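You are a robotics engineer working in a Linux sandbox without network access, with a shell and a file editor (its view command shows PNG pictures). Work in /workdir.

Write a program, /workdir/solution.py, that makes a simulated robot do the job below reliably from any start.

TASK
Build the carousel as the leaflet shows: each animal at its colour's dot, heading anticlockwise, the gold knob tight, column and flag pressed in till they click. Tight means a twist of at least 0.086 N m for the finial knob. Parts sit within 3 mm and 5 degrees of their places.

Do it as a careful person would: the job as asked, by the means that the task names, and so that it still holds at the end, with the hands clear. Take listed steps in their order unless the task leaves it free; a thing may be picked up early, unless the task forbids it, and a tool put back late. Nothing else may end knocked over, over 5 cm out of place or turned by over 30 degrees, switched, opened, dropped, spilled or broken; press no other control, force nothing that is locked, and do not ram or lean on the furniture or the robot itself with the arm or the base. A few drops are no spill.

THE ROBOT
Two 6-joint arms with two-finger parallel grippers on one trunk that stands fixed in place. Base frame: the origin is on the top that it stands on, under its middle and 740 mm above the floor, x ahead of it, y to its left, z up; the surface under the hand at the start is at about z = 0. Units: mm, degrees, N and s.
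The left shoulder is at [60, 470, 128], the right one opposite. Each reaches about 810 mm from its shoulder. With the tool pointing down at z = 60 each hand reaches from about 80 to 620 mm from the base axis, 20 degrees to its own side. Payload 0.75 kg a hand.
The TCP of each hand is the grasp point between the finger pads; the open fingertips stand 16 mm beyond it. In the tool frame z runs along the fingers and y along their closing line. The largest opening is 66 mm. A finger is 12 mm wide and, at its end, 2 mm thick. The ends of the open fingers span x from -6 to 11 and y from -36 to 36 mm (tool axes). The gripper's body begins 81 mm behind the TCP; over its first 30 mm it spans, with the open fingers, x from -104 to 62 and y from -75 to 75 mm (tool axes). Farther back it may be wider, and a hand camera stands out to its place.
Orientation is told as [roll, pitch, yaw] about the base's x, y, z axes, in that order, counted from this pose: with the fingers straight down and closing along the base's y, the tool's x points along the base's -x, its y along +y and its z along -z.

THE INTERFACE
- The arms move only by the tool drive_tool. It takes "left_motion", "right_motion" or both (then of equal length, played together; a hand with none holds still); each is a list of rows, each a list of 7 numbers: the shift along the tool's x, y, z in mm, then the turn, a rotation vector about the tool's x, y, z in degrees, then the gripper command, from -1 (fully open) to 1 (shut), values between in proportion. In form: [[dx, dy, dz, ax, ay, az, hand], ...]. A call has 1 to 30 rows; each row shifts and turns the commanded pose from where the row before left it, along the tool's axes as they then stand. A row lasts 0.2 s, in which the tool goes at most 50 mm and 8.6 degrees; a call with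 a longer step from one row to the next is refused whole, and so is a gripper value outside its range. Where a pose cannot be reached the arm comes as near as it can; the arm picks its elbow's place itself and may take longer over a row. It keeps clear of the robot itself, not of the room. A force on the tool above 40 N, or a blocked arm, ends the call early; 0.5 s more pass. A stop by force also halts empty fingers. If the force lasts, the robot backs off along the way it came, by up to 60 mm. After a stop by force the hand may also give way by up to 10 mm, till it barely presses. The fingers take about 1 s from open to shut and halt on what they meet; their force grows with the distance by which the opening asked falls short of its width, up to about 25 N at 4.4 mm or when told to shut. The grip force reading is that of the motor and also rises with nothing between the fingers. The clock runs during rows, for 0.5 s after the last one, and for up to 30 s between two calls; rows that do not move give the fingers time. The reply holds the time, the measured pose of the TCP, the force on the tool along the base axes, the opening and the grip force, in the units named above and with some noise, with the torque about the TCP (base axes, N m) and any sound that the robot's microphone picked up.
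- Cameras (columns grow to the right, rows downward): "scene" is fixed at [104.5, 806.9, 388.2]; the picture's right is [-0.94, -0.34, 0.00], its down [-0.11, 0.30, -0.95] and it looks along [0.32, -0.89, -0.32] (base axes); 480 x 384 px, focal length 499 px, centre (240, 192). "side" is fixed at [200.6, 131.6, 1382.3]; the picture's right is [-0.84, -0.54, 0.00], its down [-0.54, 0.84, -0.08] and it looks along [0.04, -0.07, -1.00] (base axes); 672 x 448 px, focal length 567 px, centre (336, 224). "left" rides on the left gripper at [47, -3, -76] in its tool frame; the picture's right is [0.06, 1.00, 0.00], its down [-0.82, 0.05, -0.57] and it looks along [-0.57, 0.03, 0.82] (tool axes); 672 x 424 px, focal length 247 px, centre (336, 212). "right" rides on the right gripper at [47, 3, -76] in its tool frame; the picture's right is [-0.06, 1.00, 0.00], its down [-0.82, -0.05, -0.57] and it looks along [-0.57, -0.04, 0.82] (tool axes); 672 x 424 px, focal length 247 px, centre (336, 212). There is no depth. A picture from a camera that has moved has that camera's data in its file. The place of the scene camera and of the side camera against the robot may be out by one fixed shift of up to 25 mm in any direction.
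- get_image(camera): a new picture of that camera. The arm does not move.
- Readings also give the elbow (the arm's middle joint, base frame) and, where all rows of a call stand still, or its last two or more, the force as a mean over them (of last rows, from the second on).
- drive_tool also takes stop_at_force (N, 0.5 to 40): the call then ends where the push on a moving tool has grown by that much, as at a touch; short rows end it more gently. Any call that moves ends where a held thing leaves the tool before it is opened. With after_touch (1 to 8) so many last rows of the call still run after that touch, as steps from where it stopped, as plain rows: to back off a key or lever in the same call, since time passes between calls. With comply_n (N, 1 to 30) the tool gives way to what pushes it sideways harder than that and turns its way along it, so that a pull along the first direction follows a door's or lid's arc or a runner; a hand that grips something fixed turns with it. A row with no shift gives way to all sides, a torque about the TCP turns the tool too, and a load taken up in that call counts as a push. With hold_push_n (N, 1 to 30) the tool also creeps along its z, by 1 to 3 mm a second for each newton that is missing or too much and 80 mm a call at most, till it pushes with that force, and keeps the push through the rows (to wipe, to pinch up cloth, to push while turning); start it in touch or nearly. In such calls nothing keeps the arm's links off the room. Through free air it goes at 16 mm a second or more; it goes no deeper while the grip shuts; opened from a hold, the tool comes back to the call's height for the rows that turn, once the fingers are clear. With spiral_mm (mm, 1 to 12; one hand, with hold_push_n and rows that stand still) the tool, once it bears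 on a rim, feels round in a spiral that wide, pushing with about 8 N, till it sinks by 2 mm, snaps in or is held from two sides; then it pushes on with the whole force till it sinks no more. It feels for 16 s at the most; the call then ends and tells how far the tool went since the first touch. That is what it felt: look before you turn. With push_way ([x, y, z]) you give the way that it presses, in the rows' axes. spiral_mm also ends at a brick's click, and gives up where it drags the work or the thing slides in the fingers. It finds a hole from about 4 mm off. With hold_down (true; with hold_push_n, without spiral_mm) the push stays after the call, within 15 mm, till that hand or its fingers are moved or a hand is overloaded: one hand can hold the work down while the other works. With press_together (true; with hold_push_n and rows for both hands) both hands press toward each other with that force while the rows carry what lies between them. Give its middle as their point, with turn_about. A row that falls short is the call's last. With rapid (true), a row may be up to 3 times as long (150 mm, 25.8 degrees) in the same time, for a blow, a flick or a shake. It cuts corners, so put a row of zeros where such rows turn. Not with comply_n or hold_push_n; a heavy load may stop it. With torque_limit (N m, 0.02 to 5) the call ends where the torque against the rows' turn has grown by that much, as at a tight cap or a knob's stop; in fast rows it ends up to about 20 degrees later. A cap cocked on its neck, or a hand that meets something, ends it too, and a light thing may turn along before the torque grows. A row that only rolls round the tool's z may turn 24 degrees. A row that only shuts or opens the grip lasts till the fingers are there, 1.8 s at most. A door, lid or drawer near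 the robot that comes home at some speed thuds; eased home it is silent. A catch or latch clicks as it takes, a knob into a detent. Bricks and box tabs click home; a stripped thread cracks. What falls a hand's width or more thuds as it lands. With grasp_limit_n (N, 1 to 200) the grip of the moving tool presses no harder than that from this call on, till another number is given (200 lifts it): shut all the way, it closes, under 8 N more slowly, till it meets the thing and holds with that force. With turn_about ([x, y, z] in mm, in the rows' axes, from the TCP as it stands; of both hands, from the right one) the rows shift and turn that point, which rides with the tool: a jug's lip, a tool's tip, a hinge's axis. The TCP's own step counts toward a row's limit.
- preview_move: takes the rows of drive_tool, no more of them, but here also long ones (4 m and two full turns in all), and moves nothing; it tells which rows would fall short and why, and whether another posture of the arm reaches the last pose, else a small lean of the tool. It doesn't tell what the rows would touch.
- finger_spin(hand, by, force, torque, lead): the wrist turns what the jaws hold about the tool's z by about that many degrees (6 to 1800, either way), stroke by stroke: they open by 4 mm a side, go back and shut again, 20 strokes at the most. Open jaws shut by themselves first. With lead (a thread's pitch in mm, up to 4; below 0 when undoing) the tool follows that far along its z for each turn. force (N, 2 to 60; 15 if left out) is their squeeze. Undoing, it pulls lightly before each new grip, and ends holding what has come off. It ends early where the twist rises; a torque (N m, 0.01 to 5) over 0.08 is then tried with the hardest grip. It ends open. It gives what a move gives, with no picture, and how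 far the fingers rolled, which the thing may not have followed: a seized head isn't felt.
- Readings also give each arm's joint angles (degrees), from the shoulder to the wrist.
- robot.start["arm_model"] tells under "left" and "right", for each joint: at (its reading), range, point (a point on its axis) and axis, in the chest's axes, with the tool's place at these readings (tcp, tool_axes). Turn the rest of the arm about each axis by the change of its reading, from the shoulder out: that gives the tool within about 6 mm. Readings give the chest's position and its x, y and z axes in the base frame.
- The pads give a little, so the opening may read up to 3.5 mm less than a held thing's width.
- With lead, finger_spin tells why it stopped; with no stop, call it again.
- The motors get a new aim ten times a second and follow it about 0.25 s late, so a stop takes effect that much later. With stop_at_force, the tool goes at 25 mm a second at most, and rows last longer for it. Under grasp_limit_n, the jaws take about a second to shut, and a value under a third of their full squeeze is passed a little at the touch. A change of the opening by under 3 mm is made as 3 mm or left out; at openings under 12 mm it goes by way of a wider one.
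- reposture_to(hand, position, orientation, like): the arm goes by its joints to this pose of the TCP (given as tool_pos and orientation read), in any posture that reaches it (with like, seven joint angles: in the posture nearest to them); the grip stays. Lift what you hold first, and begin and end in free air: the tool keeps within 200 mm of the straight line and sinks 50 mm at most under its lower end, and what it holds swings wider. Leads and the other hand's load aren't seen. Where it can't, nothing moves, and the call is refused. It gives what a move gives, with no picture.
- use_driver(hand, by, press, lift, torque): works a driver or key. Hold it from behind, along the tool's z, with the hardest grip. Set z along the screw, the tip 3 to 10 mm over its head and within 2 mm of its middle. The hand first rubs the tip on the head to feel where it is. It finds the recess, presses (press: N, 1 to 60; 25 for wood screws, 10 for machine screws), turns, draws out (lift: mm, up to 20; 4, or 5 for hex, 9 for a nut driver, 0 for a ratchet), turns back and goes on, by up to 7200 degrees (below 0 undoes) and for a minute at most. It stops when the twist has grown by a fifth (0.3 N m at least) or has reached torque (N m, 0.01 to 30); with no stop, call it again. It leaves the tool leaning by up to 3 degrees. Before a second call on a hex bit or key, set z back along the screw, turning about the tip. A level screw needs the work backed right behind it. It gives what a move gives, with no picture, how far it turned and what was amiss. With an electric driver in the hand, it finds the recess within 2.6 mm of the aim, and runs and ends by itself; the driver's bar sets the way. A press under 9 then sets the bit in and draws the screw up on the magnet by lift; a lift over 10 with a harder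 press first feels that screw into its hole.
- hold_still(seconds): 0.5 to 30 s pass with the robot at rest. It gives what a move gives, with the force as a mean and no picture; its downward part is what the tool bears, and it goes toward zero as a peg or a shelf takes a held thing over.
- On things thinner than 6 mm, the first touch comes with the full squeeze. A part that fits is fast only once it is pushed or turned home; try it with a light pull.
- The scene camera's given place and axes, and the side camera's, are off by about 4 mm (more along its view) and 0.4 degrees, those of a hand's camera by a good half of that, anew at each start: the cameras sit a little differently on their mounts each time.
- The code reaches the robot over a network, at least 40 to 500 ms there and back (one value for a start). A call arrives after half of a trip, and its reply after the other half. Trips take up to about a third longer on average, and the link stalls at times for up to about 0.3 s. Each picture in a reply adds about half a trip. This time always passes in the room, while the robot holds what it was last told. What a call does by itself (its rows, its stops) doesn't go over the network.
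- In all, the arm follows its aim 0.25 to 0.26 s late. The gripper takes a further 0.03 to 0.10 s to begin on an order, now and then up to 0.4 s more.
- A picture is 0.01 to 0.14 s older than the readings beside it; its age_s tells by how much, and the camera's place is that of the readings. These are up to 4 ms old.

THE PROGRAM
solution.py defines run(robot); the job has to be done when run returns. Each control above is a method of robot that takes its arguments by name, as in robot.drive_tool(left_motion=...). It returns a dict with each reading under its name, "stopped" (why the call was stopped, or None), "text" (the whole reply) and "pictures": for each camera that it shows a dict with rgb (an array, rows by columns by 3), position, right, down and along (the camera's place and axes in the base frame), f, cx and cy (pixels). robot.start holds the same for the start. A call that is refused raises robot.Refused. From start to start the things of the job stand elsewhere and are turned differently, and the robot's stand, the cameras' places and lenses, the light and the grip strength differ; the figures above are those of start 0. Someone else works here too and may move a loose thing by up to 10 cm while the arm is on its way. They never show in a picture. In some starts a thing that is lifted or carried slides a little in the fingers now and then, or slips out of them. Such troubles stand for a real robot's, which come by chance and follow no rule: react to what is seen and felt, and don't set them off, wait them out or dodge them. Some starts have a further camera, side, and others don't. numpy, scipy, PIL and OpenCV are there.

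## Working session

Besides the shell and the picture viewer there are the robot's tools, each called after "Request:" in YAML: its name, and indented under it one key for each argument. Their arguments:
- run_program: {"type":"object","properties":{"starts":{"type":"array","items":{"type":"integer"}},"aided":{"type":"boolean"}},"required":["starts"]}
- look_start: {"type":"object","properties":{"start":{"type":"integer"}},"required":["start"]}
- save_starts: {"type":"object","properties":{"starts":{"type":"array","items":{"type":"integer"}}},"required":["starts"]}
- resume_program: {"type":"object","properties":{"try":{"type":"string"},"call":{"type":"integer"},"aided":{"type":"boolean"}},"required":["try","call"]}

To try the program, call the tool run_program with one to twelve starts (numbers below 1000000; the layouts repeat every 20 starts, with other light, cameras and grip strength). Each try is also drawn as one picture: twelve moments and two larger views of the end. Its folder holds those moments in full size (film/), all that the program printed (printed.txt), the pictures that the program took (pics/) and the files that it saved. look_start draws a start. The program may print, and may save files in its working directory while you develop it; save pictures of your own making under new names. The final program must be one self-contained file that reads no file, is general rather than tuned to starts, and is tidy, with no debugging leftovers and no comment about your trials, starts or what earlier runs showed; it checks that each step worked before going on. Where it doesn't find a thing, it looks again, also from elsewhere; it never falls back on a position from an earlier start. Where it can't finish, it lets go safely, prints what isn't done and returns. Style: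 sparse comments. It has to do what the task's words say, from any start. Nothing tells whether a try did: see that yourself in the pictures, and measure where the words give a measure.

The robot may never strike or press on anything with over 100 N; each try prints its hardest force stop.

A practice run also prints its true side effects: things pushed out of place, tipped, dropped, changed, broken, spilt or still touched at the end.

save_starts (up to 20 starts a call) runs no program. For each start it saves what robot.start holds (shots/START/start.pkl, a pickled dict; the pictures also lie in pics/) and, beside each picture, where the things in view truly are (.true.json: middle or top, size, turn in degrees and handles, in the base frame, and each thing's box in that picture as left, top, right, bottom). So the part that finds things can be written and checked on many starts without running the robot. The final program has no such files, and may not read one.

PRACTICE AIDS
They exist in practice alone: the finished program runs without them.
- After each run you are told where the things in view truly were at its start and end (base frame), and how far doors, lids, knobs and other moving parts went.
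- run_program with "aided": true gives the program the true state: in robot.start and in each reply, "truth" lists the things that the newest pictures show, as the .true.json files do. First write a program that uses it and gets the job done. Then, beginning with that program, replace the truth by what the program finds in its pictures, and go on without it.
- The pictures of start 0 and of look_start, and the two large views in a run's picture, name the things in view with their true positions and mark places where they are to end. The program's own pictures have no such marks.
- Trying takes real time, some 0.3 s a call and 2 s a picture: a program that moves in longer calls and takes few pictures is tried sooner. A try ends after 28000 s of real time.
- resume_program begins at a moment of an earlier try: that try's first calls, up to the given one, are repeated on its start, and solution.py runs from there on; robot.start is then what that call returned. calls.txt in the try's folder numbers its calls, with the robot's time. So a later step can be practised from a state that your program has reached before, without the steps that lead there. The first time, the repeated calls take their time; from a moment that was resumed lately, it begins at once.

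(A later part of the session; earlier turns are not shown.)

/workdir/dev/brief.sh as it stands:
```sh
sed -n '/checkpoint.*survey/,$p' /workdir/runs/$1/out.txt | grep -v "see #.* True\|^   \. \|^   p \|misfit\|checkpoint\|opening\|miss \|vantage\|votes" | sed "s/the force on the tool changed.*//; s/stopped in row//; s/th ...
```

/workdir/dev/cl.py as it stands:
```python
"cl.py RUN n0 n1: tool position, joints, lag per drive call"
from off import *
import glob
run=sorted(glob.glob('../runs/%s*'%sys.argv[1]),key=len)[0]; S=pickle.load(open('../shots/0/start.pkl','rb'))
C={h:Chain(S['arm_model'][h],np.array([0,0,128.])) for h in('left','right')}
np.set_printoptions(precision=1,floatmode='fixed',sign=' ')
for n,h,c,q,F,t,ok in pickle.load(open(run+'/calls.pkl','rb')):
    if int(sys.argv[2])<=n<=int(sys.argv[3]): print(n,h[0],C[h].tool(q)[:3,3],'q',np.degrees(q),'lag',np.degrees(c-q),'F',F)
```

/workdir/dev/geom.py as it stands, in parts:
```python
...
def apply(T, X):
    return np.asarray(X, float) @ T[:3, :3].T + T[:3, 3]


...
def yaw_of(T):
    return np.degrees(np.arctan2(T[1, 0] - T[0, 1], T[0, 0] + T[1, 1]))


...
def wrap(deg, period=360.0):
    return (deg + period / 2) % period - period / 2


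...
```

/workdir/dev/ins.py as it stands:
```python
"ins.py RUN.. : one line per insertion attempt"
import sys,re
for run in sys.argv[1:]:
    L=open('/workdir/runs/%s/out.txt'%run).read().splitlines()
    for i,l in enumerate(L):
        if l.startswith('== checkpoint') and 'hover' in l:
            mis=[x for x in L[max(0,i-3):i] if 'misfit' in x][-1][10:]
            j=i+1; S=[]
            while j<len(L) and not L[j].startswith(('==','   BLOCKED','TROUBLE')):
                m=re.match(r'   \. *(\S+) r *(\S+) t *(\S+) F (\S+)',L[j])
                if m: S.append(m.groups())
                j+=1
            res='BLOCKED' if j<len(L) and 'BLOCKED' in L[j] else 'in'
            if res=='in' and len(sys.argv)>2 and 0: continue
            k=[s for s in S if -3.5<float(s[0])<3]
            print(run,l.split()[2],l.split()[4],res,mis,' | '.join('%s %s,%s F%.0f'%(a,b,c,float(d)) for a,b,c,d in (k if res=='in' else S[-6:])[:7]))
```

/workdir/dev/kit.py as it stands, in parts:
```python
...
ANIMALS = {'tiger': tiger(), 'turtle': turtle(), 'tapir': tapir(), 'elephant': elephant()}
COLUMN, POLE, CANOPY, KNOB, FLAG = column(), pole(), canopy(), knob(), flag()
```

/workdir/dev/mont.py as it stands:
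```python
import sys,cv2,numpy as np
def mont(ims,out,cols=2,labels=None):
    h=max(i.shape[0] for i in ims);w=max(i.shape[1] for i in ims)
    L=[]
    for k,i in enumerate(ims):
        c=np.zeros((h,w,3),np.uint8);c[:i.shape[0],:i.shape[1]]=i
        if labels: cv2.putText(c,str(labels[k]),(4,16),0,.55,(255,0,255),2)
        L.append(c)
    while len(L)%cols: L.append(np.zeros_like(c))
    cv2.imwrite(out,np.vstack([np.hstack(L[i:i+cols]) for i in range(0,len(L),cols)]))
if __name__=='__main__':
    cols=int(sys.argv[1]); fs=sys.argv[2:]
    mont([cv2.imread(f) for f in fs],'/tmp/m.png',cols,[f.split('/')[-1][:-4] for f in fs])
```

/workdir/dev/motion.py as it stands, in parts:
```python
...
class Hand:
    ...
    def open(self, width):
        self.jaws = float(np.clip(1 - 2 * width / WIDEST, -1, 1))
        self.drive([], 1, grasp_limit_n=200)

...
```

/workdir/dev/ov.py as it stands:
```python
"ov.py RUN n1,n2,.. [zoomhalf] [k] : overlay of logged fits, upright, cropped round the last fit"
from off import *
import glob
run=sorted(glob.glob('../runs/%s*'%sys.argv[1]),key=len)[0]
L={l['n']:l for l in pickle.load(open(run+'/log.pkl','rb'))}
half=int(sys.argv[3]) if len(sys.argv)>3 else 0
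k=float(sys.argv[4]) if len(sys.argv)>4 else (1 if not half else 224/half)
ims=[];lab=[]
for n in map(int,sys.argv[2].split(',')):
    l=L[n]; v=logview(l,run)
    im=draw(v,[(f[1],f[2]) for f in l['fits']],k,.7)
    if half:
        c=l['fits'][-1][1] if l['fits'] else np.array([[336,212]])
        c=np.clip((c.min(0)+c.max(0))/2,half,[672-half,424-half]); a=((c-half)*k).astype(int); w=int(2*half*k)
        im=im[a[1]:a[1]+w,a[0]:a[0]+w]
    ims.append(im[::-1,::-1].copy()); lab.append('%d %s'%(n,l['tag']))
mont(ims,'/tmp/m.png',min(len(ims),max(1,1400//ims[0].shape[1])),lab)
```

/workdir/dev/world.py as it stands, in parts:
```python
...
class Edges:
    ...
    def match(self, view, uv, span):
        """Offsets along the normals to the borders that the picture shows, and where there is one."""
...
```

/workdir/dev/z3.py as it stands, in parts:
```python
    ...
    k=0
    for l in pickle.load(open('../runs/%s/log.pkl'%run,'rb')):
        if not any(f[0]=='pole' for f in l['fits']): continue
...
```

```bash
cd /workdir/dev; python3 ins.py 016_start17 016_start3 016_start2 016_start11 016_start5 016_start10| grep -v flag | cut -c1-230
```

```text
016_start17 64 column BLOCKED [-1.18 -2.42 18.74] [-0.67  0.6  -0.63] 2.6 0.8,0.4 F-2 | 3.0 -0.3,0.3 F-1 | 3.5 -1.7,0.3 F2 | 2.2 -1.8,0.1 F1 | -0.3 -1.2,0.2 F5 | -0.5 -1.2,-0.1 F6
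016_start17 82 column BLOCKED [-0.31 -1.74 23.61] [-0.29  0.26  0.68] -0.0 -0.1,-0.1 F1 | -0.5 -0.1,0.1 F3 | -0.6 -0.1,-0.0 F2 | -0.7 -0.5,-0.1 F4 | -0.7 -0.4,0.0 F4 | -0.7 -0.7,-0.1 F5
016_start17 102 column BLOCKED [-1.01 -0.63 26.  ] [0.11 0.4  0.29] -0.1 0.6,-0.4 F2 | -0.4 0.7,-0.4 F0 | -0.9 -0.2,0.5 F1 | -2.5 -0.3,0.7 F2 | -2.7 -0.3,0.7 F0 | -3.8 -1.6,0.7 F8
016_start17 121 column BLOCKED [-0.72 -1.75 26.13] [-0.29  0.42  0.89] -0.9 -1.1,0.5 F2 | -0.9 -1.0,0.5 F3 | -0.9 -1.1,0.3 F4 | -1.0 -1.0,0.2 F4 | -1.0 -1.1,0.3 F3 | -1.0 -1.1,0.2 F6
016_start17 145 column BLOCKED [-0.39 -1.43 25.26] [ 0.    0.25 -0.36] 2.8 -1.0,-0.8 F2 | 2.5 -0.9,-0.8 F2 | 1.5 -0.6,-0.2 F2 | 0.0 -0.2,-0.3 F2 | -2.1 0.4,-0.2 F2 | -3.4 0.3,-0.1 F7
016_start17 184 column BLOCKED [-0.62  1.07 22.6 ] [ 1.07  0.07 -0.4 ] -3.0 0.3,0.3 F3 | -3.0 -0.0,0.1 F0 | -3.5 -0.9,-0.1 F2 | -3.7 -1.3,-0.3 F5 | -3.6 -1.2,-0.2 F4 | -3.6 -1.2,-0.3 F5
016_start17 207 column in [ 0.1   0.38 26.07] [ 0.39  0.02 -0.74] 0.6 0.3,0.5 F1 | 0.3 -0.0,0.4 F1 | -0.5 -0.1,0.4 F2 | -0.5 -0.2,0.3 F2 | -0.5 -0.2,0.3 F1 | -0.4 -0.9,0.5 F1 | -2.5 -0.1,0.2 F1
016_start17 266 canopy in [-0.28 -0.4  53.56] [-0.48  0.25 -0.11] 2.0 0.5,-0.0 F2 | 1.0 -0.0,-0.1 F2 | 0.5 0.3,-0.1 F2 | -0.6 0.3,0.3 F1 | -1.6 0.0,0.2 F3 | -2.3 0.0,0.2 F2
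016_start17 328 knob in [ 1.51 -0.49 14.66] [ 0.11  0.07 -0.  ] 2.7 -0.4,1.5 F1 | 2.5 -1.5,1.4 F3 | 2.1 -0.7,1.2 F2 | 1.7 -0.4,0.3 F3 | 1.5 -0.5,0.2 F4 | 0.1 0.3,0.2 F3 | 0.0 -0.1,0.1 F3
016_start3 65 column BLOCKED [ 0.54 -1.1  20.77] [-0.46  0.06  0.32] -1.7 -0.3,0.3 F5 | -1.8 -0.4,0.1 F5 | -1.7 -0.6,0.3 F5 | -1.7 -0.7,0.2 F5 | -1.7 -0.9,0.2 F6 | -1.7 -1.1,0.2 F6
016_start3 89 column BLOCKED [-0.18  0.12 29.27] [0.16 0.18 0.31] 1.9 0.8,-0.5 F-1 | 1.9 0.6,-0.4 F-0 | 1.8 0.0,-0.2 F1 | 1.6 -0.2,-0.1 F1 | -0.7 -1.0,-0.0 F2 | -1.4 -1.1,0.1 F6
016_start3 108 column BLOCKED [-0.13 -0.28 25.19] [-0.09  0.08  0.1 ] -1.3 -0.3,0.0 F4 | -1.4 -0.2,0.1 F5 | -1.5 -0.1,0.1 F4 | -1.8 0.2,-0.1 F2 | -1.8 0.0,0.0 F5 | -1.8 -0.4,0.1 F6
016_start3 134 column BLOCKED [-0.34 -0.36 26.75] [-0.01  0.27  0.4 ] -0.9 -0.5,0.0 F4 | -1.2 -0.3,0.4 F5 | -1.3 -0.3,0.4 F2 | -1.3 -0.7,0.5 F6 | -1.5 -0.8,0.6 F5 | -1.6 -0.9,0.9 F6
016_start3 159 column BLOCKED [-0.42 -1.48 26.58] [-0.29  0.2   0.01] -1.4 -0.6,-0.1 F4 | -1.2 -0.6,-0.0 F4 | -1.2 -0.5,0.0 F3 | -1.2 -0.8,0.1 F4 | -1.2 -0.7,0.0 F1 | -1.5 -0.9,0.3 F6
016_start3 200 column BLOCKED [ 0.23  0.1  26.75] [ 0.13 -0.24  0.6 ] -1.3 -0.5,0.0 F4 | -1.1 -0.6,0.0 F4 | -1.1 -0.6,0.1 F5 | -1.1 -0.7,-0.0 F4 | -1.1 -1.0,-0.1 F3 | -1.1 -0.9,-0.1 F4
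016_start3 225 column BLOCKED [-0.08  0.86 30.17] [0.24 0.07 0.59] -0.6 -0.3,0.4 F2 | -0.9 -0.3,0.2 F4 | -0.9 -0.3,0.2 F2 | -1.0 -0.4,0.2 F4 | -1.0 -0.4,0.1 F3 | -1.0 -0.6,0.0 F6
016_start3 248 column BLOCKED [-0.6  -1.3  25.84] [-0.07  0.07  0.27] -1.1 -0.2,-0.3 F4 | -1.2 -0.1,-0.4 F4 | -1.3 -0.3,-0.5 F5 | -1.3 -0.2,-0.4 F6 | -1.3 -0.4,-0.3 F2 | -1.3 -0.6,-0.4 F6
016_start3 272 column BLOCKED [-0.44 -0.29 28.16] [0.05 0.22 0.53] 2.1 -1.0,-0.4 F2 | -0.2 -0.5,-0.1 F4 | -0.3 -0.6,-0.3 F4 | -0.3 -1.0,-0.3 F5 | -0.3 -0.9,-0.3 F5 | -0.3 -0.8,-0.2 F7
016_start3 298 column in [ 1.13 -2.59 24.56] [-0.49 -0.16 -0.01] 0.9 0.2,0.4 F3 | 0.6 0.1,0.2 F1 | -0.1 0.2,0.1 F1 | -1.2 -0.2,0.3 F2 | -1.9 -0.5,0.7 F2 | -1.8 -0.5,0.6 F2
016_start3 355 canopy in [ 0.23 -0.64 55.62] [-0.66  0.31 -0.23] 1.6 -0.1,-0.9 F3 | 2.0 -0.3,-0.9 F2 | 2.1 -0.3,-1.0 F2 | 0.2 0.1,-0.8 F2 | 0.3 0.3,-0.4 F2 | -1.4 -0.1,0.1 F3 | -2.9 0.1,-0.1 F4
016_start3 449 knob in [-0.91 -0.99 13.57] [-0.09  0.22  0.  ] 1.6 -0.3,1.3 F3 | -0.2 0.5,1.0 F3 | -0.5 0.2,0.8 F2 | -3.3 0.4,-0.4 F3 | -3.3 0.4,-0.5 F3
016_start2 62 column BLOCKED [ 0.3  -1.09 23.86] [-0.14 -0.11 -1.09] -1.4 -0.7,0.4 F4 | -1.4 -0.8,0.3 F4 | -1.3 -0.6,0.3 F2 | -1.4 -0.7,0.3 F5 | -1.3 -1.0,0.5 F5 | -1.3 -1.1,0.5 F6
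016_start2 88 column BLOCKED [ 0.92  1.09 24.89] [-0.04  0.   -0.4 ] -1.1 -0.5,0.1 F3 | -1.1 -0.7,-0.0 F4 | -1.1 -0.7,0.1 F5 | -1.1 -0.6,0.2 F6 | -1.1 -0.9,0.1 F5 | -1.2 -0.9,0.3 F6
016_start2 110 column BLOCKED [ 0.18  0.49 28.31] [-0.03  0.13 -0.07] 2.3 0.9,-0.5 F-0 | 2.9 -0.7,-0.4 F2 | 1.4 -0.9,-0.6 F1 | 0.2 -0.7,-0.4 F4 | 0.2 -0.9,-0.5 F4 | 0.2 -0.9,-0.4 F6
016_start2 133 column in [ 0.59 -0.88 26.27] [-0.36  0.07  0.08] 2.8 0.6,-0.4 F2 | 1.4 0.1,-0.4 F1 | 0.6 -0.5,-0.2 F3 | 0.4 -1.0,-0.3 F1 | -1.1 -0.2,-0.3 F2 | -1.1 -0.2,-0.4 F2 | -1.1 -0.1,-0.4 F4
016_start2 193 tiger BLOCKED [-1.   -1.13 26.96] [0.07 0.34 0.05] 0.6 0.2,-0.8 F-0 | 0.4 -0.2,-0.8 F0 | 0.2 -0.2,-0.1 F1 | -0.2 -0.7,-0.1 F2 | -1.1 -0.5,-0.1 F1 | -1.5 -0.3,0.4 F7
016_start2 216 tiger BLOCKED [ 0.54 -0.9  27.2 ] [-0.01 -0.05 -0.04] 0.4 0.5,-0.1 F0 | 0.3 0.1,-0.2 F0 | 0.3 -0.3,-0.2 F0 | -0.9 -0.3,-0.4 F1 | -1.0 -0.4,-0.2 F2 | -1.7 0.0,0.5 F6
016_start2 237 tiger in [ 0.81 -0.52 28.92] [-0.07 -0.12 -0.14] 1.4 -0.5,-0.9 F1 | -0.9 0.5,-0.1 F-0 | -1.6 0.2,-0.2 F0 | -1.9 0.0,-0.2 F0 | -2.3 -0.2,0.0 F2 | -2.4 -0.2,-0.0 F0 | -2.3 -0.4,0.2 F1
016_start2 300 elephant BLOCKED [ 0.09 -1.02 26.09] [-0.13  0.09 -0.06] 2.0 -0.1,-0.8 F2 | 1.6 -0.0,-0.8 F2 | 0.6 0.0,-0.7 F2 | -0.2 0.0,-0.7 F4 | -0.3 -0.0,-0.5 F5 | -0.3 -0.1,-0.5 F8
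016_start2 318 elephant in [ 1.5  -0.28 24.51] [ 0.6   0.31 -0.2 ] 2.1 -0.4,0.1 F-0 | 1.0 0.5,0.1 F-0 | 1.3 -0.2,-0.2 F1 | 1.2 -0.5,-0.6 F1 | 0.6 0.1,-0.9 F1 | 0.5 0.1,-0.9 F-0 | 0.6 -0.1,-1.0 F0
016_start2 366 elephant BLOCKED [-0.27 -0.26 24.35] [0.2  0.14 0.18] 0.9 0.0,0.8 F1 | 0.7 0.1,0.5 F0 | 0.6 -0.3,0.5 F1 | -0.6 -0.3,0.1 F1 | -0.8 -0.3,0.0 F5 | -0.9 -0.2,0.0 F6
016_start2 395 elephant BLOCKED [ 1.7  -0.49 27.25] [ 0.59 -0.39  0.18] 4.4 0.3,0.7 F2 | 2.6 0.2,0.7 F2 | 1.9 0.0,0.6 F2 | 0.7 -0.6,0.4 F2 | 0.1 -0.7,0.0 F3 | -0.0 -0.8,-0.0 F6
016_start2 411 elephant BLOCKED [-0.22 -0.71 26.83] [-0.34  0.05 -0.35] 1.1 0.2,-0.3 F3 | 0.8 0.3,-0.4 F2 | -0.3 0.4,-0.9 F1 | -0.6 0.5,-0.9 F5 | -0.6 0.5,-0.8 F5 | -0.6 0.4,-0.7 F6
016_start2 429 elephant BLOCKED [-0.29  0.5  24.78] [ 0.35  0.35 -0.1 ] 2.8 0.3,1.4 F1 | 2.6 -0.2,0.6 F2 | 2.0 -0.5,0.5 F2 | 1.1 -0.7,0.3 F2 | -0.2 -0.8,0.1 F4 | -0.2 -0.8,0.0 F6
016_start2 444 elephant in [-0.1  -1.27 27.78] [ 0.04  0.2  -0.04] 1.6 0.2,-0.5 F1 | -0.4 0.2,-0.8 F2 | -0.6 0.1,-0.8 F2 | -2.2 0.1,-0.3 F2 | -3.2 -0.2,-0.4 F2
016_start2 492 turtle BLOCKED [ 0.97 -1.43 25.14] [ 0.15  0.01 -0.26] 0.6 -0.0,-0.9 F2 | 0.5 0.1,0.2 F1 | 0.5 -0.2,0.4 F2 | 0.5 -0.5,0.6 F2 | 0.3 -0.9,0.2 F3 | 0.1 -1.1,0.2 F5
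016_start2 519 turtle in [ 2.23 -0.09 29.6 ] [ 0.09 -0.15  0.14] 2.0 0.0,-0.2 F3 | 1.5 0.2,-0.1 F2 | -0.2 0.0,-0.1 F2 | -1.0 0.2,-0.3 F2 | -2.3 0.2,0.2 F1 | -3.2 -0.2,0.3 F3
016_start2 629 tapir BLOCKED [ 0.52  0.46 27.92] [ 0.04  0.36 -0.26] 9.9 -0.6,0.3 F-1 | 10.0 0.0,0.0 F3 | 10.1 -0.6,0.1 F4 | 10.1 -1.6,0.1 F9 | 10.1 -2.2,0.1 F10
016_start2 675 tapir BLOCKED [ 1.19  1.45 29.07] [0.06 0.1  0.02] 11.1 -1.8,0.4 F-1 | 11.1 -1.3,0.6 F3 | 11.1 -2.2,0.6 F10
016_start2 690 tapir BLOCKED [ 1.18  1.8  28.94] [-0.1  -0.06  0.07] 10.9 -2.1,0.2 F0 | 10.8 -1.6,0.0 F5 | 10.8 -2.4,0.1 F11
016_start2 711 tapir BLOCKED [ 1.11  2.51 29.46] [0.53 0.14 0.04] 11.5 -1.9,-0.5 F-0 | 11.3 -1.3,-0.5 F5 | 11.6 -1.6,-0.6 F10
016_start2 720 tapir in [-0.02  0.9  29.91] [0.08 0.03 0.24] 2.8 0.2,-0.2 F1 | 1.7 -0.2,-0.1 F1 | 1.4 -0.3,-0.1 F1 | 0.8 -0.8,-0.2 F2 | 0.5 -0.8,-0.2 F1 | -2.2 0.2,0.7 F1 | -2.8 0.4,0.8 F1
016_start2 802 tapir in [ 0.57  2.1  29.39] [-0.06  0.23  0.04] 2.7 -0.2,0.4 F0 | 2.7 -0.5,0.3 F1 | 1.3 -0.3,0.2 F1 | 1.2 -0.4,0.1 F0 | -0.4 0.2,0.2 F1 | -0.4 -0.0,0.1 F1 | -0.3 -0.3,0.1 F1
016_start11 72 column in [-2.29  1.23 24.82] [0.12 0.17 0.2 ] 2.2 -0.1,-0.5 F3 | 1.1 -0.0,-0.8 F3 | -0.2 0.1,-0.3 F2 | -0.8 -0.8,-0.0 F3 | -1.3 -1.0,0.5 F2 | -1.9 -1.3,0.2 F2 | -3.1 -0.9,0.1 F2
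016_start11 125 tiger BLOCKED [ 1.19 -0.59 26.05] [-0.05 -0.24 -0.04] 3.0 0.7,-0.4 F2 | 2.6 0.8,-0.3 F1 | 1.7 0.3,-0.4 F2 | 0.4 0.1,-0.1 F2 | -0.5 -0.7,-0.4 F2 | -0.9 -0.7,-0.4 F7
016_start11 141 tiger in [ 0.58  1.01 26.02] [ 0.18  0.35 -0.02] 2.6 -0.4,-0.6 F2 | 0.5 0.2,-0.2 F2 | -0.3 -0.2,-0.1 F3 | -0.8 0.0,0.1 F2 | -1.4 0.0,0.1 F4 | -2.4 -0.1,0.2 F3
016_start11 196 turtle in [-0.57  2.94 26.73] [ 0.35  0.12 -0.35] 2.6 0.3,0.1 F2 | 0.6 -0.2,0.1 F2 | 0.3 -0.4,0.2 F2 | 0.2 -0.9,-0.0 F2 | -1.7 -0.6,0.1 F2 | -2.3 -0.6,0.2 F3
016_start11 244 elephant in [-0.65 -0.51 26.9 ] [-0.16 -0.17  0.14] 2.8 -1.3,0.3 F2 | 1.8 -0.5,0.5 F2 | 1.4 -0.4,0.4 F1 | -0.0 -0.2,-0.0 F2 | -0.4 -0.3,-0.4 F3 | -1.7 -0.4,-0.3 F3 | -2.8 -0.1,-0.4 F2
016_start11 300 tapir in [-0.36  1.49 27.79] [ 0.15 -0.13 -0.27] 2.5 0.0,-0.0 F4 | 0.9 -0.3,0.1 F2 | 0.1 0.2,-0.1 F2 | -1.4 0.0,0.1 F3 | -2.4 -0.4,0.1 F3 | -2.8 -0.3,0.0 F2
016_start5 64 column in [-0.32 -1.07 20.81] [-0.29  0.21  0.  ] 2.5 -0.7,-0.2 F3 | -0.8 0.5,-0.2 F3 | -0.8 0.1,-0.4 F2 | -1.0 -0.2,-0.3 F2
016_start5 117 canopy in [ 0.55  0.78 54.11] [-0.17 -0.05 -0.04] 2.5 -0.9,0.3 F3 | 2.2 -0.6,0.4 F2 | 2.3 -0.5,0.5 F1 | -0.4 0.0,0.6 F2 | -1.1 0.4,0.3 F3 | -1.1 0.7,0.3 F2 | -1.1 -0.1,0.3 F2
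016_start5 208 knob in [-0.74 -0.88 17.32] [ 0.09 -0.13 -0.  ] 0.8 0.9,-0.3 F2 | 0.8 1.0,-0.2 F1 | 0.8 0.9,-0.2 F2 | 0.8 1.0,-0.3 F1 | 0.6 0.6,-0.2 F3 | 0.6 0.6,-0.2 F2 | 0.1 0.1,-0.1 F2
016_start10 64 column in [-1.04 -0.92 25.41] [-0.44  0.02 -0.42] 2.7 0.0,0.2 F1 | 2.1 -0.5,0.1 F2 | 1.2 -0.9,0.1 F2 | -0.1 0.3,-0.0 F1 | -0.3 -0.5,0.1 F2 | -2.1 0.3,0.0 F1 | -2.2 -0.1,0.2 F1
016_start10 119 canopy in [ 0.14  0.49 56.49] [-0.21  0.13 -0.19] 2.2 -0.1,0.5 F1 | 0.5 -0.2,0.7 F1 | -0.1 -0.1,0.7 F2 | -2.8 0.5,0.1 F2
016_start10 187 knob in [ 0.34  0.48 16.47] [-0.01  0.09 -0.  ] 2.6 -1.5,-0.1 F3 | 1.6 -1.1,-0.1 F2 | 0.1 -0.7,-0.1 F2 | -1.4 -0.3,-0.1 F1 | -3.2 -0.1,-0.2 F3 | -3.2 -0.2,-0.2 F3
```

```bash
cd /workdir/dev; cat > tru.py <<'E'
"tru.py RUN.. : truth minus belief at each hover"
from off import *
import re
for run in sys.argv[1:]:
    L={l['n']:l for l in pickle.load(open('../runs/%s/log.pkl'%run,'rb'))}
    O=open('../runs/%s/out.txt'%run).read().splitlines()
    for i,o in enumerate(O):
        m=re.match(r'== checkpoint (\d+) hover (\w+)',o)
        if not m: continue
        n,name=int(m[1]),m[2]; j=i+1; last=''
        while j<len(O) and not O[j].startswith(('==','   BLOCKED','TROUBLE')):
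            if O[j].startswith('   . '): last=O[j][4:]
            j+=1
        res='BLOCKED' if j<len(O) and 'BLOCKED' in O[j] else 'in     '
        l=L[n]; t={x['name']:x for k in (n-1,n) if k in L for x in L[k]['rep'].get('truth',[])}
        if name=='pole': continue
        p=[x for k,x in t.items() if 'plinth' in k]; c=[x for k,x in t.items() if name in k]
        if not p or not c: continue
        p,c=p[0],c[0]; P,C=l['things']['plinth'],l['things'][name]
        print(run,n,name,res,'dyaw true %.0f bel %.1f'%(wrap(c['yaw']-p['yaw'],90),wrap(yaw_of(C)-yaw_of(P),90)),'tilt',c['tilt'],'d true',np.subtract(c['centre'],p['centre']),'bel',(apply(C,dict(ANIMALS,column=COLUMN,canopy=CANOPY,knob=KNOB,flag=FLAG)[name].middle)-P[:3,3]-[0,0,20]).round(1),last if 'B' in res else '')
E
export OMP_NUM_THREADS=1 OPENBLAS_NUM_THREADS=1; python3 tru.py 016_start17 016_start3 016_start2 016_start11 016_start5 016_start10 015_start0 015_start1 015_start3 015_start2 | grep -v "flag\|canopy" | cut -c1-200
```

```text
016_start17 64 column BLOCKED dyaw true 6 bel -0.6 tilt 1 d true [-1. -1. 99.] bel [-0.4 -1.5 98.7]   -0.5 r -1.2 t -0.1 F 5.5
016_start17 82 column BLOCKED dyaw true 6 bel 0.7 tilt 1 d true [  0.  -1. 104.] bel [  0.   -1.3 103.6]   -0.7 r -0.7 t -0.1 F 5.4
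016_start17 102 column BLOCKED dyaw true 5 bel 0.3 tilt 2 d true [ -1.   0. 109.] bel [ -0.5  -0.7 106. ]   -3.8 r -1.6 t  0.7 F 7.5
016_start17 121 column BLOCKED dyaw true 5 bel 0.9 tilt 1 d true [  0.  -1. 106.] bel [ -0.2  -1.3 106.1]   -1.0 r -1.1 t  0.2 F 5.6
016_start17 145 column BLOCKED dyaw true 4 bel -0.4 tilt 2 d true [  0.  -1. 109.] bel [ -0.1  -1.4 105.3]   -3.4 r  0.3 t -0.1 F 7.0
016_start17 184 column BLOCKED dyaw true 0 bel -0.4 tilt 1 d true [ -1.   0. 106.] bel [ -0.5  -0.3 102.6]   -3.6 r -1.2 t -0.3 F 5.3
016_start17 207 column in      dyaw true 0 bel -0.7 tilt 0 d true [  0.   0. 106.] bel [  0.1  -0.1 106.1] 
016_start17 328 knob in      dyaw true -35 bel -15.0 tilt 1 d true [  1.  -1. 172.] bel [  1.6  -0.4 172.1] 
016_start3 65 column BLOCKED dyaw true 2 bel 0.3 tilt 1 d true [  1.   0. 101.] bel [  0.6  -0.5 100.8]   -1.7 r -1.1 t  0.2 F 5.9
016_start3 89 column BLOCKED dyaw true 2 bel 0.3 tilt 0 d true [  0.   1. 110.] bel [  0.   -0.2 109.3]   -1.4 r -1.1 t  0.1 F 6.0
016_start3 108 column BLOCKED dyaw true 2 bel 0.1 tilt 0 d true [  0.   1. 106.] bel [ -0.1  -0.2 105.2]   -1.8 r -0.4 t  0.1 F 6.3
016_start3 134 column BLOCKED dyaw true 3 bel 0.4 tilt 0 d true [  0.   0. 107.] bel [ -0.   -0.4 106.7]   -1.6 r -0.9 t  0.9 F 6.5
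016_start3 159 column BLOCKED dyaw true 3 bel 0.0 tilt 0 d true [  0.   0. 107.] bel [ -0.2  -1.1 106.6]   -1.5 r -0.9 t  0.3 F 6.2
016_start3 200 column BLOCKED dyaw true 4 bel 0.6 tilt 0 d true [  0.   1. 107.] bel [ -0.1  -0.1 106.7]   -1.1 r -0.9 t -0.1 F 4.2
016_start3 225 column BLOCKED dyaw true 3 bel 0.6 tilt 0 d true [  0.   2. 110.] bel [ -0.    0.5 110.2]   -1.0 r -0.6 t  0.0 F 5.5
016_start3 248 column BLOCKED dyaw true 2 bel 0.3 tilt 0 d true [  0.   0. 106.] bel [ -0.6  -1.2 105.8]   -1.3 r -0.6 t -0.4 F 6.3
016_start3 272 column BLOCKED dyaw true 2 bel 0.5 tilt 0 d true [  0.   1. 108.] bel [ -0.2  -0.4 108.2]   -0.3 r -0.8 t -0.2 F 7.2
016_start3 298 column in      dyaw true 1 bel -0.0 tilt 1 d true [  1.  -1. 104.] bel [  0.8  -2.  104.6] 
016_start3 449 knob in      dyaw true -6 bel -14.9 tilt 1 d true [ -1.   0. 171.] bel [ -0.9  -1.  171. ] 
016_start2 62 column BLOCKED dyaw true -5 bel -1.1 tilt 0 d true [  0.  -1. 104.] bel [  0.2  -0.9 103.9]   -1.3 r -1.1 t  0.5 F 6.3
016_start2 88 column BLOCKED dyaw true -3 bel -0.4 tilt 0 d true [  0.   1. 105.] bel [  0.9   1.2 104.9]   -1.2 r -0.9 t  0.3 F 5.6
016_start2 110 column BLOCKED dyaw true -2 bel -0.1 tilt 0 d true [  0.   0. 108.] bel [  0.4   0.6 108.3]    0.2 r -0.9 t -0.4 F 5.6
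016_start2 133 column in      dyaw true -1 bel 0.1 tilt 0 d true [  0.  -1. 106.] bel [  0.7  -0.3 106.3] 
016_start2 193 tiger BLOCKED dyaw true 0 bel 0.0 tilt 0 d true [ 47. -28.  62.] bel [ 47.4 -27.6  62.5]   -1.5 r -0.3 t  0.4 F 7.2
016_start2 216 tiger BLOCKED dyaw true -1 bel -0.0 tilt 1 d true [ 49. -27.  63.] bel [ 48.7 -27.4  62.7]   -1.7 r  0.0 t  0.5 F 6.4
016_start2 237 tiger in      dyaw true -1 bel -0.1 tilt 1 d true [ 49. -27.  64.] bel [ 48.9 -26.9  64.4] 
016_start2 300 elephant BLOCKED dyaw true -1 bel -0.1 tilt 0 d true [-23. -52.  60.] bel [-26.4 -49.3  60.7]   -0.3 r -0.1 t -0.5 F 8.0
016_start2 318 elephant in      dyaw true -1 bel -0.2 tilt 1 d true [-21. -50.  58.] bel [-24.8 -49.   59.1] 
016_start2 366 elephant BLOCKED dyaw true 0 bel 0.2 tilt 0 d true [-23. -51.  58.] bel [-26.3 -48.9  58.9]   -0.9 r -0.2 t  0.0 F 6.4
016_start2 395 elephant BLOCKED dyaw true -1 bel 0.2 tilt 0 d true [-22. -51.  61.] bel [-24.6 -49.4  61.8]   -0.0 r -0.8 t -0.0 F 6.3
016_start2 411 elephant BLOCKED dyaw true -1 bel -0.3 tilt 1 d true [-23. -51.  61.] bel [-26.3 -49.1  61.4]   -0.6 r  0.4 t -0.7 F 5.7
016_start2 429 elephant BLOCKED dyaw true 0 bel -0.1 tilt 0 d true [-23. -50.  59.] bel [-26.2 -48.3  59.3]   -0.2 r -0.8 t  0.0 F 5.8
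016_start2 444 elephant in      dyaw true 0 bel -0.0 tilt 0 d true [-23. -52.  62.] bel [-26.1 -49.9  62.3] 
016_start2 492 turtle BLOCKED dyaw true 0 bel -0.3 tilt 0 d true [24. 49. 55.] bel [26.9 46.8 55.9]    0.1 r -1.1 t  0.2 F 5.2
016_start2 519 turtle in      dyaw true 0 bel 0.1 tilt 0 d true [25. 50. 59.] bel [28.1 48.2 60.4] 
016_start2 629 tapir BLOCKED dyaw true -1 bel -0.3 tilt 1 d true [-50.  23.  62.] bel [-47.6  26.6  62. ]   10.1 r -2.2 t  0.1 F 10.0
016_start2 675 tapir BLOCKED dyaw true 1 bel 0.0 tilt 1 d true [-49.  24.  63.] bel [-47.1  27.6  63.2]   11.1 r -2.2 t  0.6 F 10.0
016_start2 690 tapir BLOCKED dyaw true 1 bel 0.1 tilt 0 d true [-49.  24.  63.] bel [-47.2  28.1  63. ]   10.8 r -2.4 t  0.1 F 10.7
016_start2 711 tapir BLOCKED dyaw true 1 bel 0.0 tilt 1 d true [-49.  25.  63.] bel [-47.1  28.4  63.5]   11.6 r -1.6 t -0.6 F 9.7
016_start2 720 tapir in      dyaw true 1 bel 0.2 tilt 0 d true [-51.  24.  64.] bel [-48.3  27.   64. ] 
016_start2 802 tapir in      dyaw true 0 bel 0.0 tilt 1 d true [-49.  25.  64.] bel [-47.7  28.1  63.5] 
016_start11 72 column in      dyaw true 0 bel 0.2 tilt 1 d true [ -1.   1. 105.] bel [ -1.8   1.1 104.8] 
016_start11 125 tiger BLOCKED dyaw true 0 bel -0.0 tilt 1 d true [ -8. -55.  61.] bel [ -7.1 -54.9  61.6]   -0.9 r -0.7 t -0.4 F 7.2
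016_start11 141 tiger in      dyaw true 0 bel -0.0 tilt 0 d true [ -9. -54.  61.] bel [ -7.4 -53.4  61.6] 
016_start11 196 turtle in      dyaw true 0 bel -0.3 tilt 0 d true [53. -4. 56.] bel [54.  -5.4 57.2] 
016_start11 244 elephant in      dyaw true 0 bel 0.1 tilt 0 d true [-56.   4.  61.] bel [-55.    7.8  61.7] 
016_start11 300 tapir in      dyaw true 0 bel -0.3 tilt 1 d true [ 5. 55. 62.] bel [ 8.  55.8 61.8] 
016_start5 64 column in      dyaw true 0 bel 0.0 tilt 1 d true [  1.   0. 101.] bel [  0.   -0.7 100.8] 
016_start5 208 knob in      dyaw true -24 bel -1.1 tilt 0 d true [  0.   0. 175.] bel [ -0.5  -1.1 174.8] 
016_start10 64 column in      dyaw true 0 bel -0.4 tilt 1 d true [ -1.   0. 106.] bel [ -0.8  -0.3 105.4] 
016_start10 187 knob in      dyaw true 14 bel -44.8 tilt 2 d true [  0.   0. 174.] bel [  0.5   0.5 173.9] 
015_start0 65 column in      dyaw true 0 bel -0.9 tilt 0 d true [ -1.   1. 105.] bel [ -0.    0.4 105.1] 
015_start0 225 knob in      dyaw true 36 bel 43.7 tilt 1 d true [  0.   0. 173.] bel [  0.4  -0.  172.9] 
015_start1 63 column in      dyaw true -1 bel -0.5 tilt 1 d true [ -2.   0. 102.] bel [ -2.1  -0.5 102.5] 
015_start3 62 column BLOCKED dyaw true -1 bel -0.2 tilt 1 d true [  1.   0. 102.] bel [  0.4  -1.  102.1]   -1.0 r -0.9 t -0.1 F 5.7
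015_start3 78 column in      dyaw true -1 bel -0.2 tilt 1 d true [  0.   1. 106.] bel [ -0.5  -0.3 106.1] 
015_start3 227 knob in      dyaw true 1 bel -0.6 tilt 1 d true [  0.  -1. 174.] bel [ -0.   -1.7 173.3] 
015_start2 56 tiger BLOCKED dyaw true -1 bel -0.2 tilt 1 d true [ 49. -25.  55.] bel [ 49.  -25.3  55.1]   -1.3 r -0.6 t  0.9 F 3.0
015_start2 77 tiger in      dyaw true 0 bel -0.1 tilt 1 d true [ 49. -25.  63.] bel [ 48.2 -26.4  63.1] 
015_start2 138 elephant in      dyaw true 0 bel 0.0 tilt 1 d true [-21. -49.  60.] bel [-25.5 -47.5  60.1] 
015_start2 195 turtle BLOCKED dyaw true 0 bel 0.2 tilt 1 d true [25. 49. 56.] bel [27.4 47.5 57. ]   -0.4 r -0.0 t -0.2 F 7.8
015_start2 214 turtle in      dyaw true 0 bel 0.1 tilt 1 d true [23. 51. 56.] bel [25.6 48.5 57. ] 
015_start2 319 tapir in      dyaw true -1 bel -0.3 tilt 22 d true [-42.  37.  53.] bel [-46.4  28.5  58.2] 
015_start2 357 tapir in      dyaw true -5 bel -0.2 tilt 49 d true [-49.  18.  68.] bel [-47.7  25.6  61.5] 
015_start2 400 tapir BLOCKED dyaw true 0 bel 0.1 tilt 11 d true [-50.  21.  63.] bel [-46.8  29.9  63.6]    3.7 r -0.4 t -0.2 F 9.2
```

```bash
cd /workdir/dev; export OMP_NUM_THREADS=1 OPENBLAS_NUM_THREADS=1; sed -n '/checkpoint 82 /,/checkpoint 102 /p' ../runs/016_start17/out.txt | grep -v '^   \. ' | cut -c1-150; sed -n '/checkpoint 121 /,/checkpoint 145 /p' ../runs/016_start17/out.txt | grep -v '^   \. ' | cut -c1-150; grep -n "vantage" ../runs/016_start17/out.txt;  python3 ov.py 016_start17 81,101,144,82,102,145 110
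```

```text
== checkpoint 82 hover column t=172 real 232
   BLOCKED
     see #98 l plinth True 327 0.84 [-0.32  0.4   0.  ] [0.   0.   0.05] chi 1
     see #98 l column True 100 0.54 [ 0.88 -1.99 -0.44] [-0.7  -0.38 -0.11] chi 1
     see #99 r plinth True 220 0.86 [ 0.11 -0.21 -0.  ] [ 0.   -0.   -0.02] chi 1
     see #99 r column True 130 0.53 [-0.59  4.3  -3.54] [ 2.01  0.23 -0.14] chi 133
   misfit [ 1.08  2.28 31.39] [ 1.57 -0.48 -0.17]
     see #101 l plinth True 312 0.84 [-0.05  0.07  0.  ] [0. 0. 0.] chi 1
     see #101 l column True 104 0.48 [ 0.56 -4.44  3.53] [-2.09 -0.13 -0.32] chi 129
     see #102 r plinth True 213 0.92 [ 0.14  0.03 -0.  ] [-0.   -0.    0.01] chi 3
     see #102 r column True 132 0.59 [-1.2   4.28 -3.27] [2.42 0.54 0.81] chi 129
   misfit [-1.01 -0.63 26.  ] [0.11 0.4  0.29]
== checkpoint 102 hover column t=189 real 256
== checkpoint 121 hover column t=206 real 281
   BLOCKED
     see #141 l plinth True 328 0.86 [-0.26  0.39  0.  ] [-0.    0.    0.02] chi 1
     see #141 l column True 100 0.47 [ 1.65 -1.54 -0.1 ] [-0.67 -0.73 -0.07] chi 2
     see #142 r plinth True 223 0.86 [ 0.29 -0.24 -0.  ] [ 0.   -0.   -0.01] chi 3
     see #142 r column True 130 0.53 [-1.08  4.3  -2.72] [ 2.33  0.46 -0.05] chi 96
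   misfit [ 1.81  2.5  30.68] [ 1.63 -0.48  0.05]
     see #144 l plinth True 313 0.86 [-0.06  0.08  0.  ] [ 0.  0. -0.] chi 1
     see #144 l column True 105 0.5 [ 1.16 -4.42  2.58] [-2.2  -0.45 -0.19] chi 87
     see #145 r plinth True 212 0.9 [ 0.01 -0.07  0.  ] [-0.  0.  0.] chi 1
     see #145 r column True 128 0.58 [-1.47  4.73 -3.25] [ 2.53  0.68 -0.18] chi 132
   misfit [-0.39 -1.43 25.26] [ 0.    0.25 -0.36]
== checkpoint 145 hover column t=226 real 309
65:   vantage 70 [-25.  36. 180.  17. 119.] 0.53
80:   vantage 70 [  3.  26. 200.  19.  88.] 0.48
213:   vantage 70 [  37.   38.  196.   19. -118.] 0.47
228:   vantage 70 [ -4.  22. 200.  -6.  68.] 0.50
327:   vantage 70 [-22.  23. 219.  20. -71.] 0.54
391:   vantage 49 [-64.  23. 198.  18. 105.] 0.74
```

View /tmp/m.png

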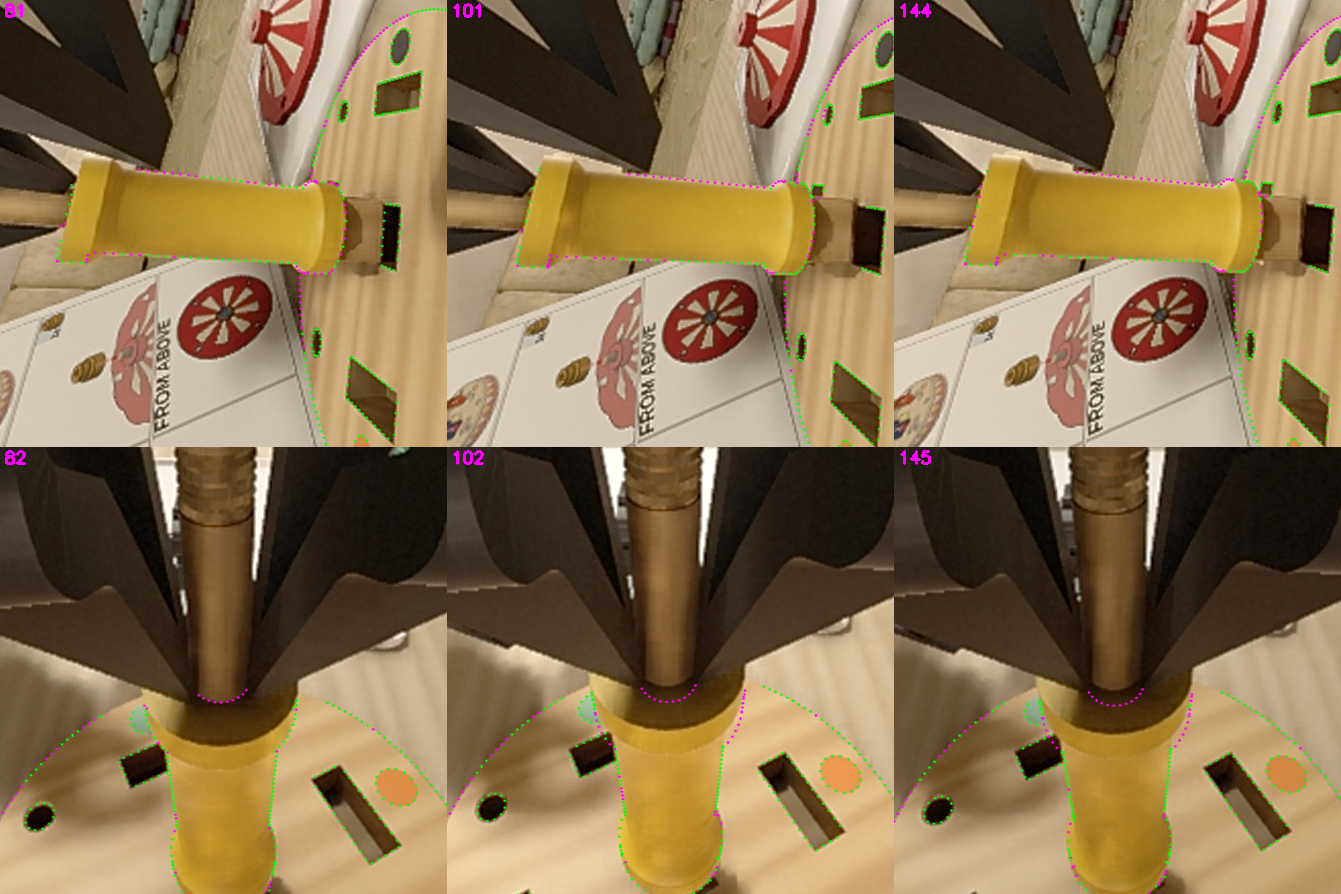

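```bash
cd /workdir/dev; export OMP_NUM_THREADS=1 OPENBLAS_NUM_THREADS=1; sed -n '/plan knob right fetch/,/slipped out/p' ../runs/016_start17/out.txt | cut -c1-150; python3 cl.py 016_start17 328 343
```

```text
plan knob right fetch True [348.72 -14.55 165.21] lean 6 t=436
     see #311 r knob True 113 0.73 [ 0.12 -0.12  0.12] [ 0.01 -0.1  -1.41] chi 4
     see #313 r knob True 122 0.69 [ 0.01 -0.01  0.1 ] [ 0.01 -0.09  0.96] chi 2
   miss [0.22 0.21 0.19]
   opening 26.8
     see #318 r knob True 62 0.82 [2.18 2.95 1.23] [0.56 0.12 0.01] chi 4
plan knob right held True [348.9  -14.54 165.2 ] lean 6 t=454
     see #320 r knob True 62 0.73 [-0.09 -0.06  0.15] [ 0.27  0.15 -0.  ] chi 0
   vantage 49 [-64.  23. 198.  18. 105.] 0.74
     see #324 l plinth True 76 0.8 [-0.    0.18  0.01] [ 0.   -0.    0.03] chi 3
     see #324 l knob False 39 0.21 [0. 0. 0.] [0. 0. 0.] chi -1
     see #325 r knob True 62 0.82 [-0.05 -0.    0.08] [0.27 0.15 0.04] chi 1
   misfit [-0.76  0.31 11.93] [-0.46  0.47 -0.  ]
     see #327 l plinth True 75 0.73 [-0.01  0.02  0.  ] [ 0.   -0.    0.01] chi 1
     see #327 l knob True 61 0.57 [ 0.08 -0.53 -1.63] [ 5.17 -2.86  0.22] chi 147
     see #328 r knob True 62 0.82 [-0.19  0.54  1.74] [-4.64  2.93 -0.05] chi 118
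   misfit [ 1.51 -0.49 14.66] [ 0.11  0.07 -0.  ]
== checkpoint 328 hover knob t=489 real 686
   .   2.7 r -0.4 t  1.5 F 1.3
   .   3.3 r -1.2 t  1.3 F 1.3
   .   2.5 r -1.5 t  1.4 F 2.8
   .   2.1 r -0.7 t  1.2 F 2.2
   .   1.7 r -0.4 t  0.3 F 3.2
   .   1.5 r -0.5 t  0.2 F 3.8
   .   0.1 r  0.3 t  0.2 F 2.6
   .   0.0 r -0.1 t  0.1 F 3.2
   .  -1.7 r -0.1 t  0.3 F 2.2
   .  -1.6 r -0.3 t  0.2 F 2.9
   .  -2.1 r -0.1 t -0.0 F 3.3
   .  -2.1 r  0.1 t  0.0 F 3.3
   .  -2.2 r  0.1 t -0.1 F 5.3
== checkpoint 339 in knob t=499 real 699
   stroke True rolled 136 twist 0.01 -0.02 [-0.7  0.4 -1.3]
   TRUE knob [347.0, -23.0, 188.0] yaw 39.0 tilt 11
   TRUE plinth [351.0, -14.0, 20.0] yaw 29.0 tilt 0
   #343 ['heard: thud']
     see #346 l plinth True 77 0.83 [0.   0.11 0.  ] [ 0.   -0.    0.06] chi 0
     see #346 l knob False 29 0.1 [0. 0. 0.] [0. 0. 0.] chi -1
     see #347 r knob False 125 0.1 [0. 0. 0.] [0. 0. 0.] chi -1
   regrip [1.77 4.49 1.24] knob over 11.0 tilt 6.2
   opening 0.7 [-0.37 -0.64  1.06]
TROUBLE the knob slipped out
329 r [350.9 -21.5 199.0] q [56.8 47.7 30.0  0.7 98.0 -0.7] lag [-0.2 -1.4 -0.8  0.2  0.4 -0.1] F [ 3.3  5.3  1.3]
330 r [351.1 -21.3 198.2] q [56.8 47.6 30.3  0.7 97.6 -0.7] lag [-0.1 -1.5 -0.5  0.2  0.3 -0.0] F [  6.1  10.3   2.8]
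331 r [350.5 -21.9 197.8] q [56.8 47.3 30.9  0.7 97.3 -0.7] lag [-0.1 -1.4 -0.7  0.2  0.4  0.0] F [ 6.4  9.2  2.2]
332 r [349.6 -21.6 197.3] q [56.9 47.1 31.3  0.7 97.1 -0.7] lag [-0.1 -1.4 -0.8  0.2  0.4  0.1] F [ 6.9  9.1  3.2]
333 r [349.6 -21.5 197.1] q [56.9 47.2 31.3  0.7 97.1 -0.7] lag [-0.1 -1.6 -0.3  0.2  0.1  0.1] F [ 7.0  9.5  3.8]
334 r [349.1 -22.2 195.7] q [56.9 46.6 32.5  0.7 96.3 -0.7] lag [-0.1 -1.2 -1.0  0.2  0.5  0.1] F [ 6.0  9.1  2.6]
335 r [349.2 -21.8 195.6] q [56.9 46.6 32.5  0.7 96.2 -0.7] lag [-0.1 -1.3 -0.7  0.2  0.4  0.1] F [ 6.3  9.6  3.2]
336 r [349.4 -21.9 193.9] q [56.9 46.7 32.8  0.7 96.0 -0.7] lag [-0.1 -1.4 -0.5  0.2  0.3  0.1] F [ 6.0  8.9  2.2]
337 r [349.4 -21.7 194.0] q [56.9 46.6 32.9  0.7 95.8 -0.7] lag [-0.1 -1.4 -0.2  0.2  0.1  0.1] F [ 6.0  9.0  2.9]
338 r [349.1 -21.8 193.4] q [56.9 46.1 33.8  0.7 95.1 -0.7] lag [-0.1 -1.1 -0.7  0.2  0.6  0.1] F [  6.6  10.6   3.3]
339 r [349.0 -21.8 193.3] q [56.9 46.0 34.1  0.7 94.8 -0.7] lag [-0.1 -1.1 -0.3  0.2  0.3  0.1] F [ 6.2  9.1  5.3]
340 r [347.9 -21.2 193.1] q [ 57.1  45.8  34.5   0.6  94.4   9.2] lag [-0.3 -0.8 -0.8  0.3  0.6  0.2] F [ 3.4  5.6  0.6]
341 r [347.1 -22.3 195.2] q [  57.2   45.3   34.9    0.4   94.4  134.9] lag [-0.3 -0.4 -1.0  0.4  0.5  0.2] F [-0.7  0.4 -1.3]
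342 r [347.1 -22.3 195.4] q [  57.1   45.2   35.0    0.5   94.3  135.1] lag [-0.3 -0.1 -1.1  0.3  0.7 -0.4] F [-1.1 -2.1 -2.3]
343 r [347.2 -23.1 196.0] q [  57.2   45.3   34.8    0.3   94.7  135.1] lag [-0.3 -0.1 -0.8  0.5  0.3 -0.3] F [-3.4 -5.2 -2.9]
```

```bash
cd /workdir/dev; export OMP_NUM_THREADS=1 OPENBLAS_NUM_THREADS=1; sh brief.sh 016_start2 150 | sed -n '/plan tiger/,$p' | cut -c1-150 | head -80
```

```text
plan tiger left fetch True [412.8   -4.63  21.69] lean 35 t=280
plan tiger left held True [413.    -4.77  21.65] lean 36 t=310
   BLOCKED
   BLOCKED
   P  -0.4 [-3.4  2.5  7.3]
     see #269 r tiger False 52 0.31 [0. 0. 0.] [0. 0. 0.] chi -1
plan elephant left fetch True [339.35 -26.4   21.57] lean 35 t=424
plan elephant left held True [339.33 -26.14  21.55] lean 36 t=448
   BLOCKED
   P   0.9 [-3.1  3.7  6.5]
TROUBLE the elephant does not go home
plan elephant left held True [339.55 -26.52  21.43] lean 36 t=547
   BLOCKED
   BLOCKED
   BLOCKED
   BLOCKED
   P   1.0 [-1.2  1.9  7.5]
plan turtle left fetch True [392.4   70.27  21.68] lean 30 t=688
plan turtle left held True [392.5   70.24  21.65] lean 28 t=712
   BLOCKED
   P   1.3 [-4.4  2.   8.4]
plan tapir left fetch True [318.76  48.26  21.43] lean 35 t=810
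plan tapir left held False [205.  75.   0.] lean 41 t=834
plan tapir right fetch True [318.43  48.08  21.51] lean 25 t=882
plan tapir right held True [318.44  48.14  21.5 ] lean 23 t=906
TROUBLE the tapir cannot be held upright
plan tapir right held True [318.59  47.98  21.49] lean 26 t=946
   BLOCKED
TROUBLE the tapir cannot be held upright
plan tapir right held True [319.01  48.81  21.47] lean 23 t=1004
   BLOCKED
   BLOCKED
   BLOCKED
   P   6.7 [ -4.  -10.3   9.6]
TROUBLE the tapir does not go home
plan tapir right held False [205.  75.   0.] lean 14 t=1136
plan tapir right fetch True [320.86  50.95  21.48] lean 25 t=1186
plan tapir right held True [320.86  50.92  21.48] lean 23 t=1206
   P  -0.4 [-1.1 -2.   6.3]
```

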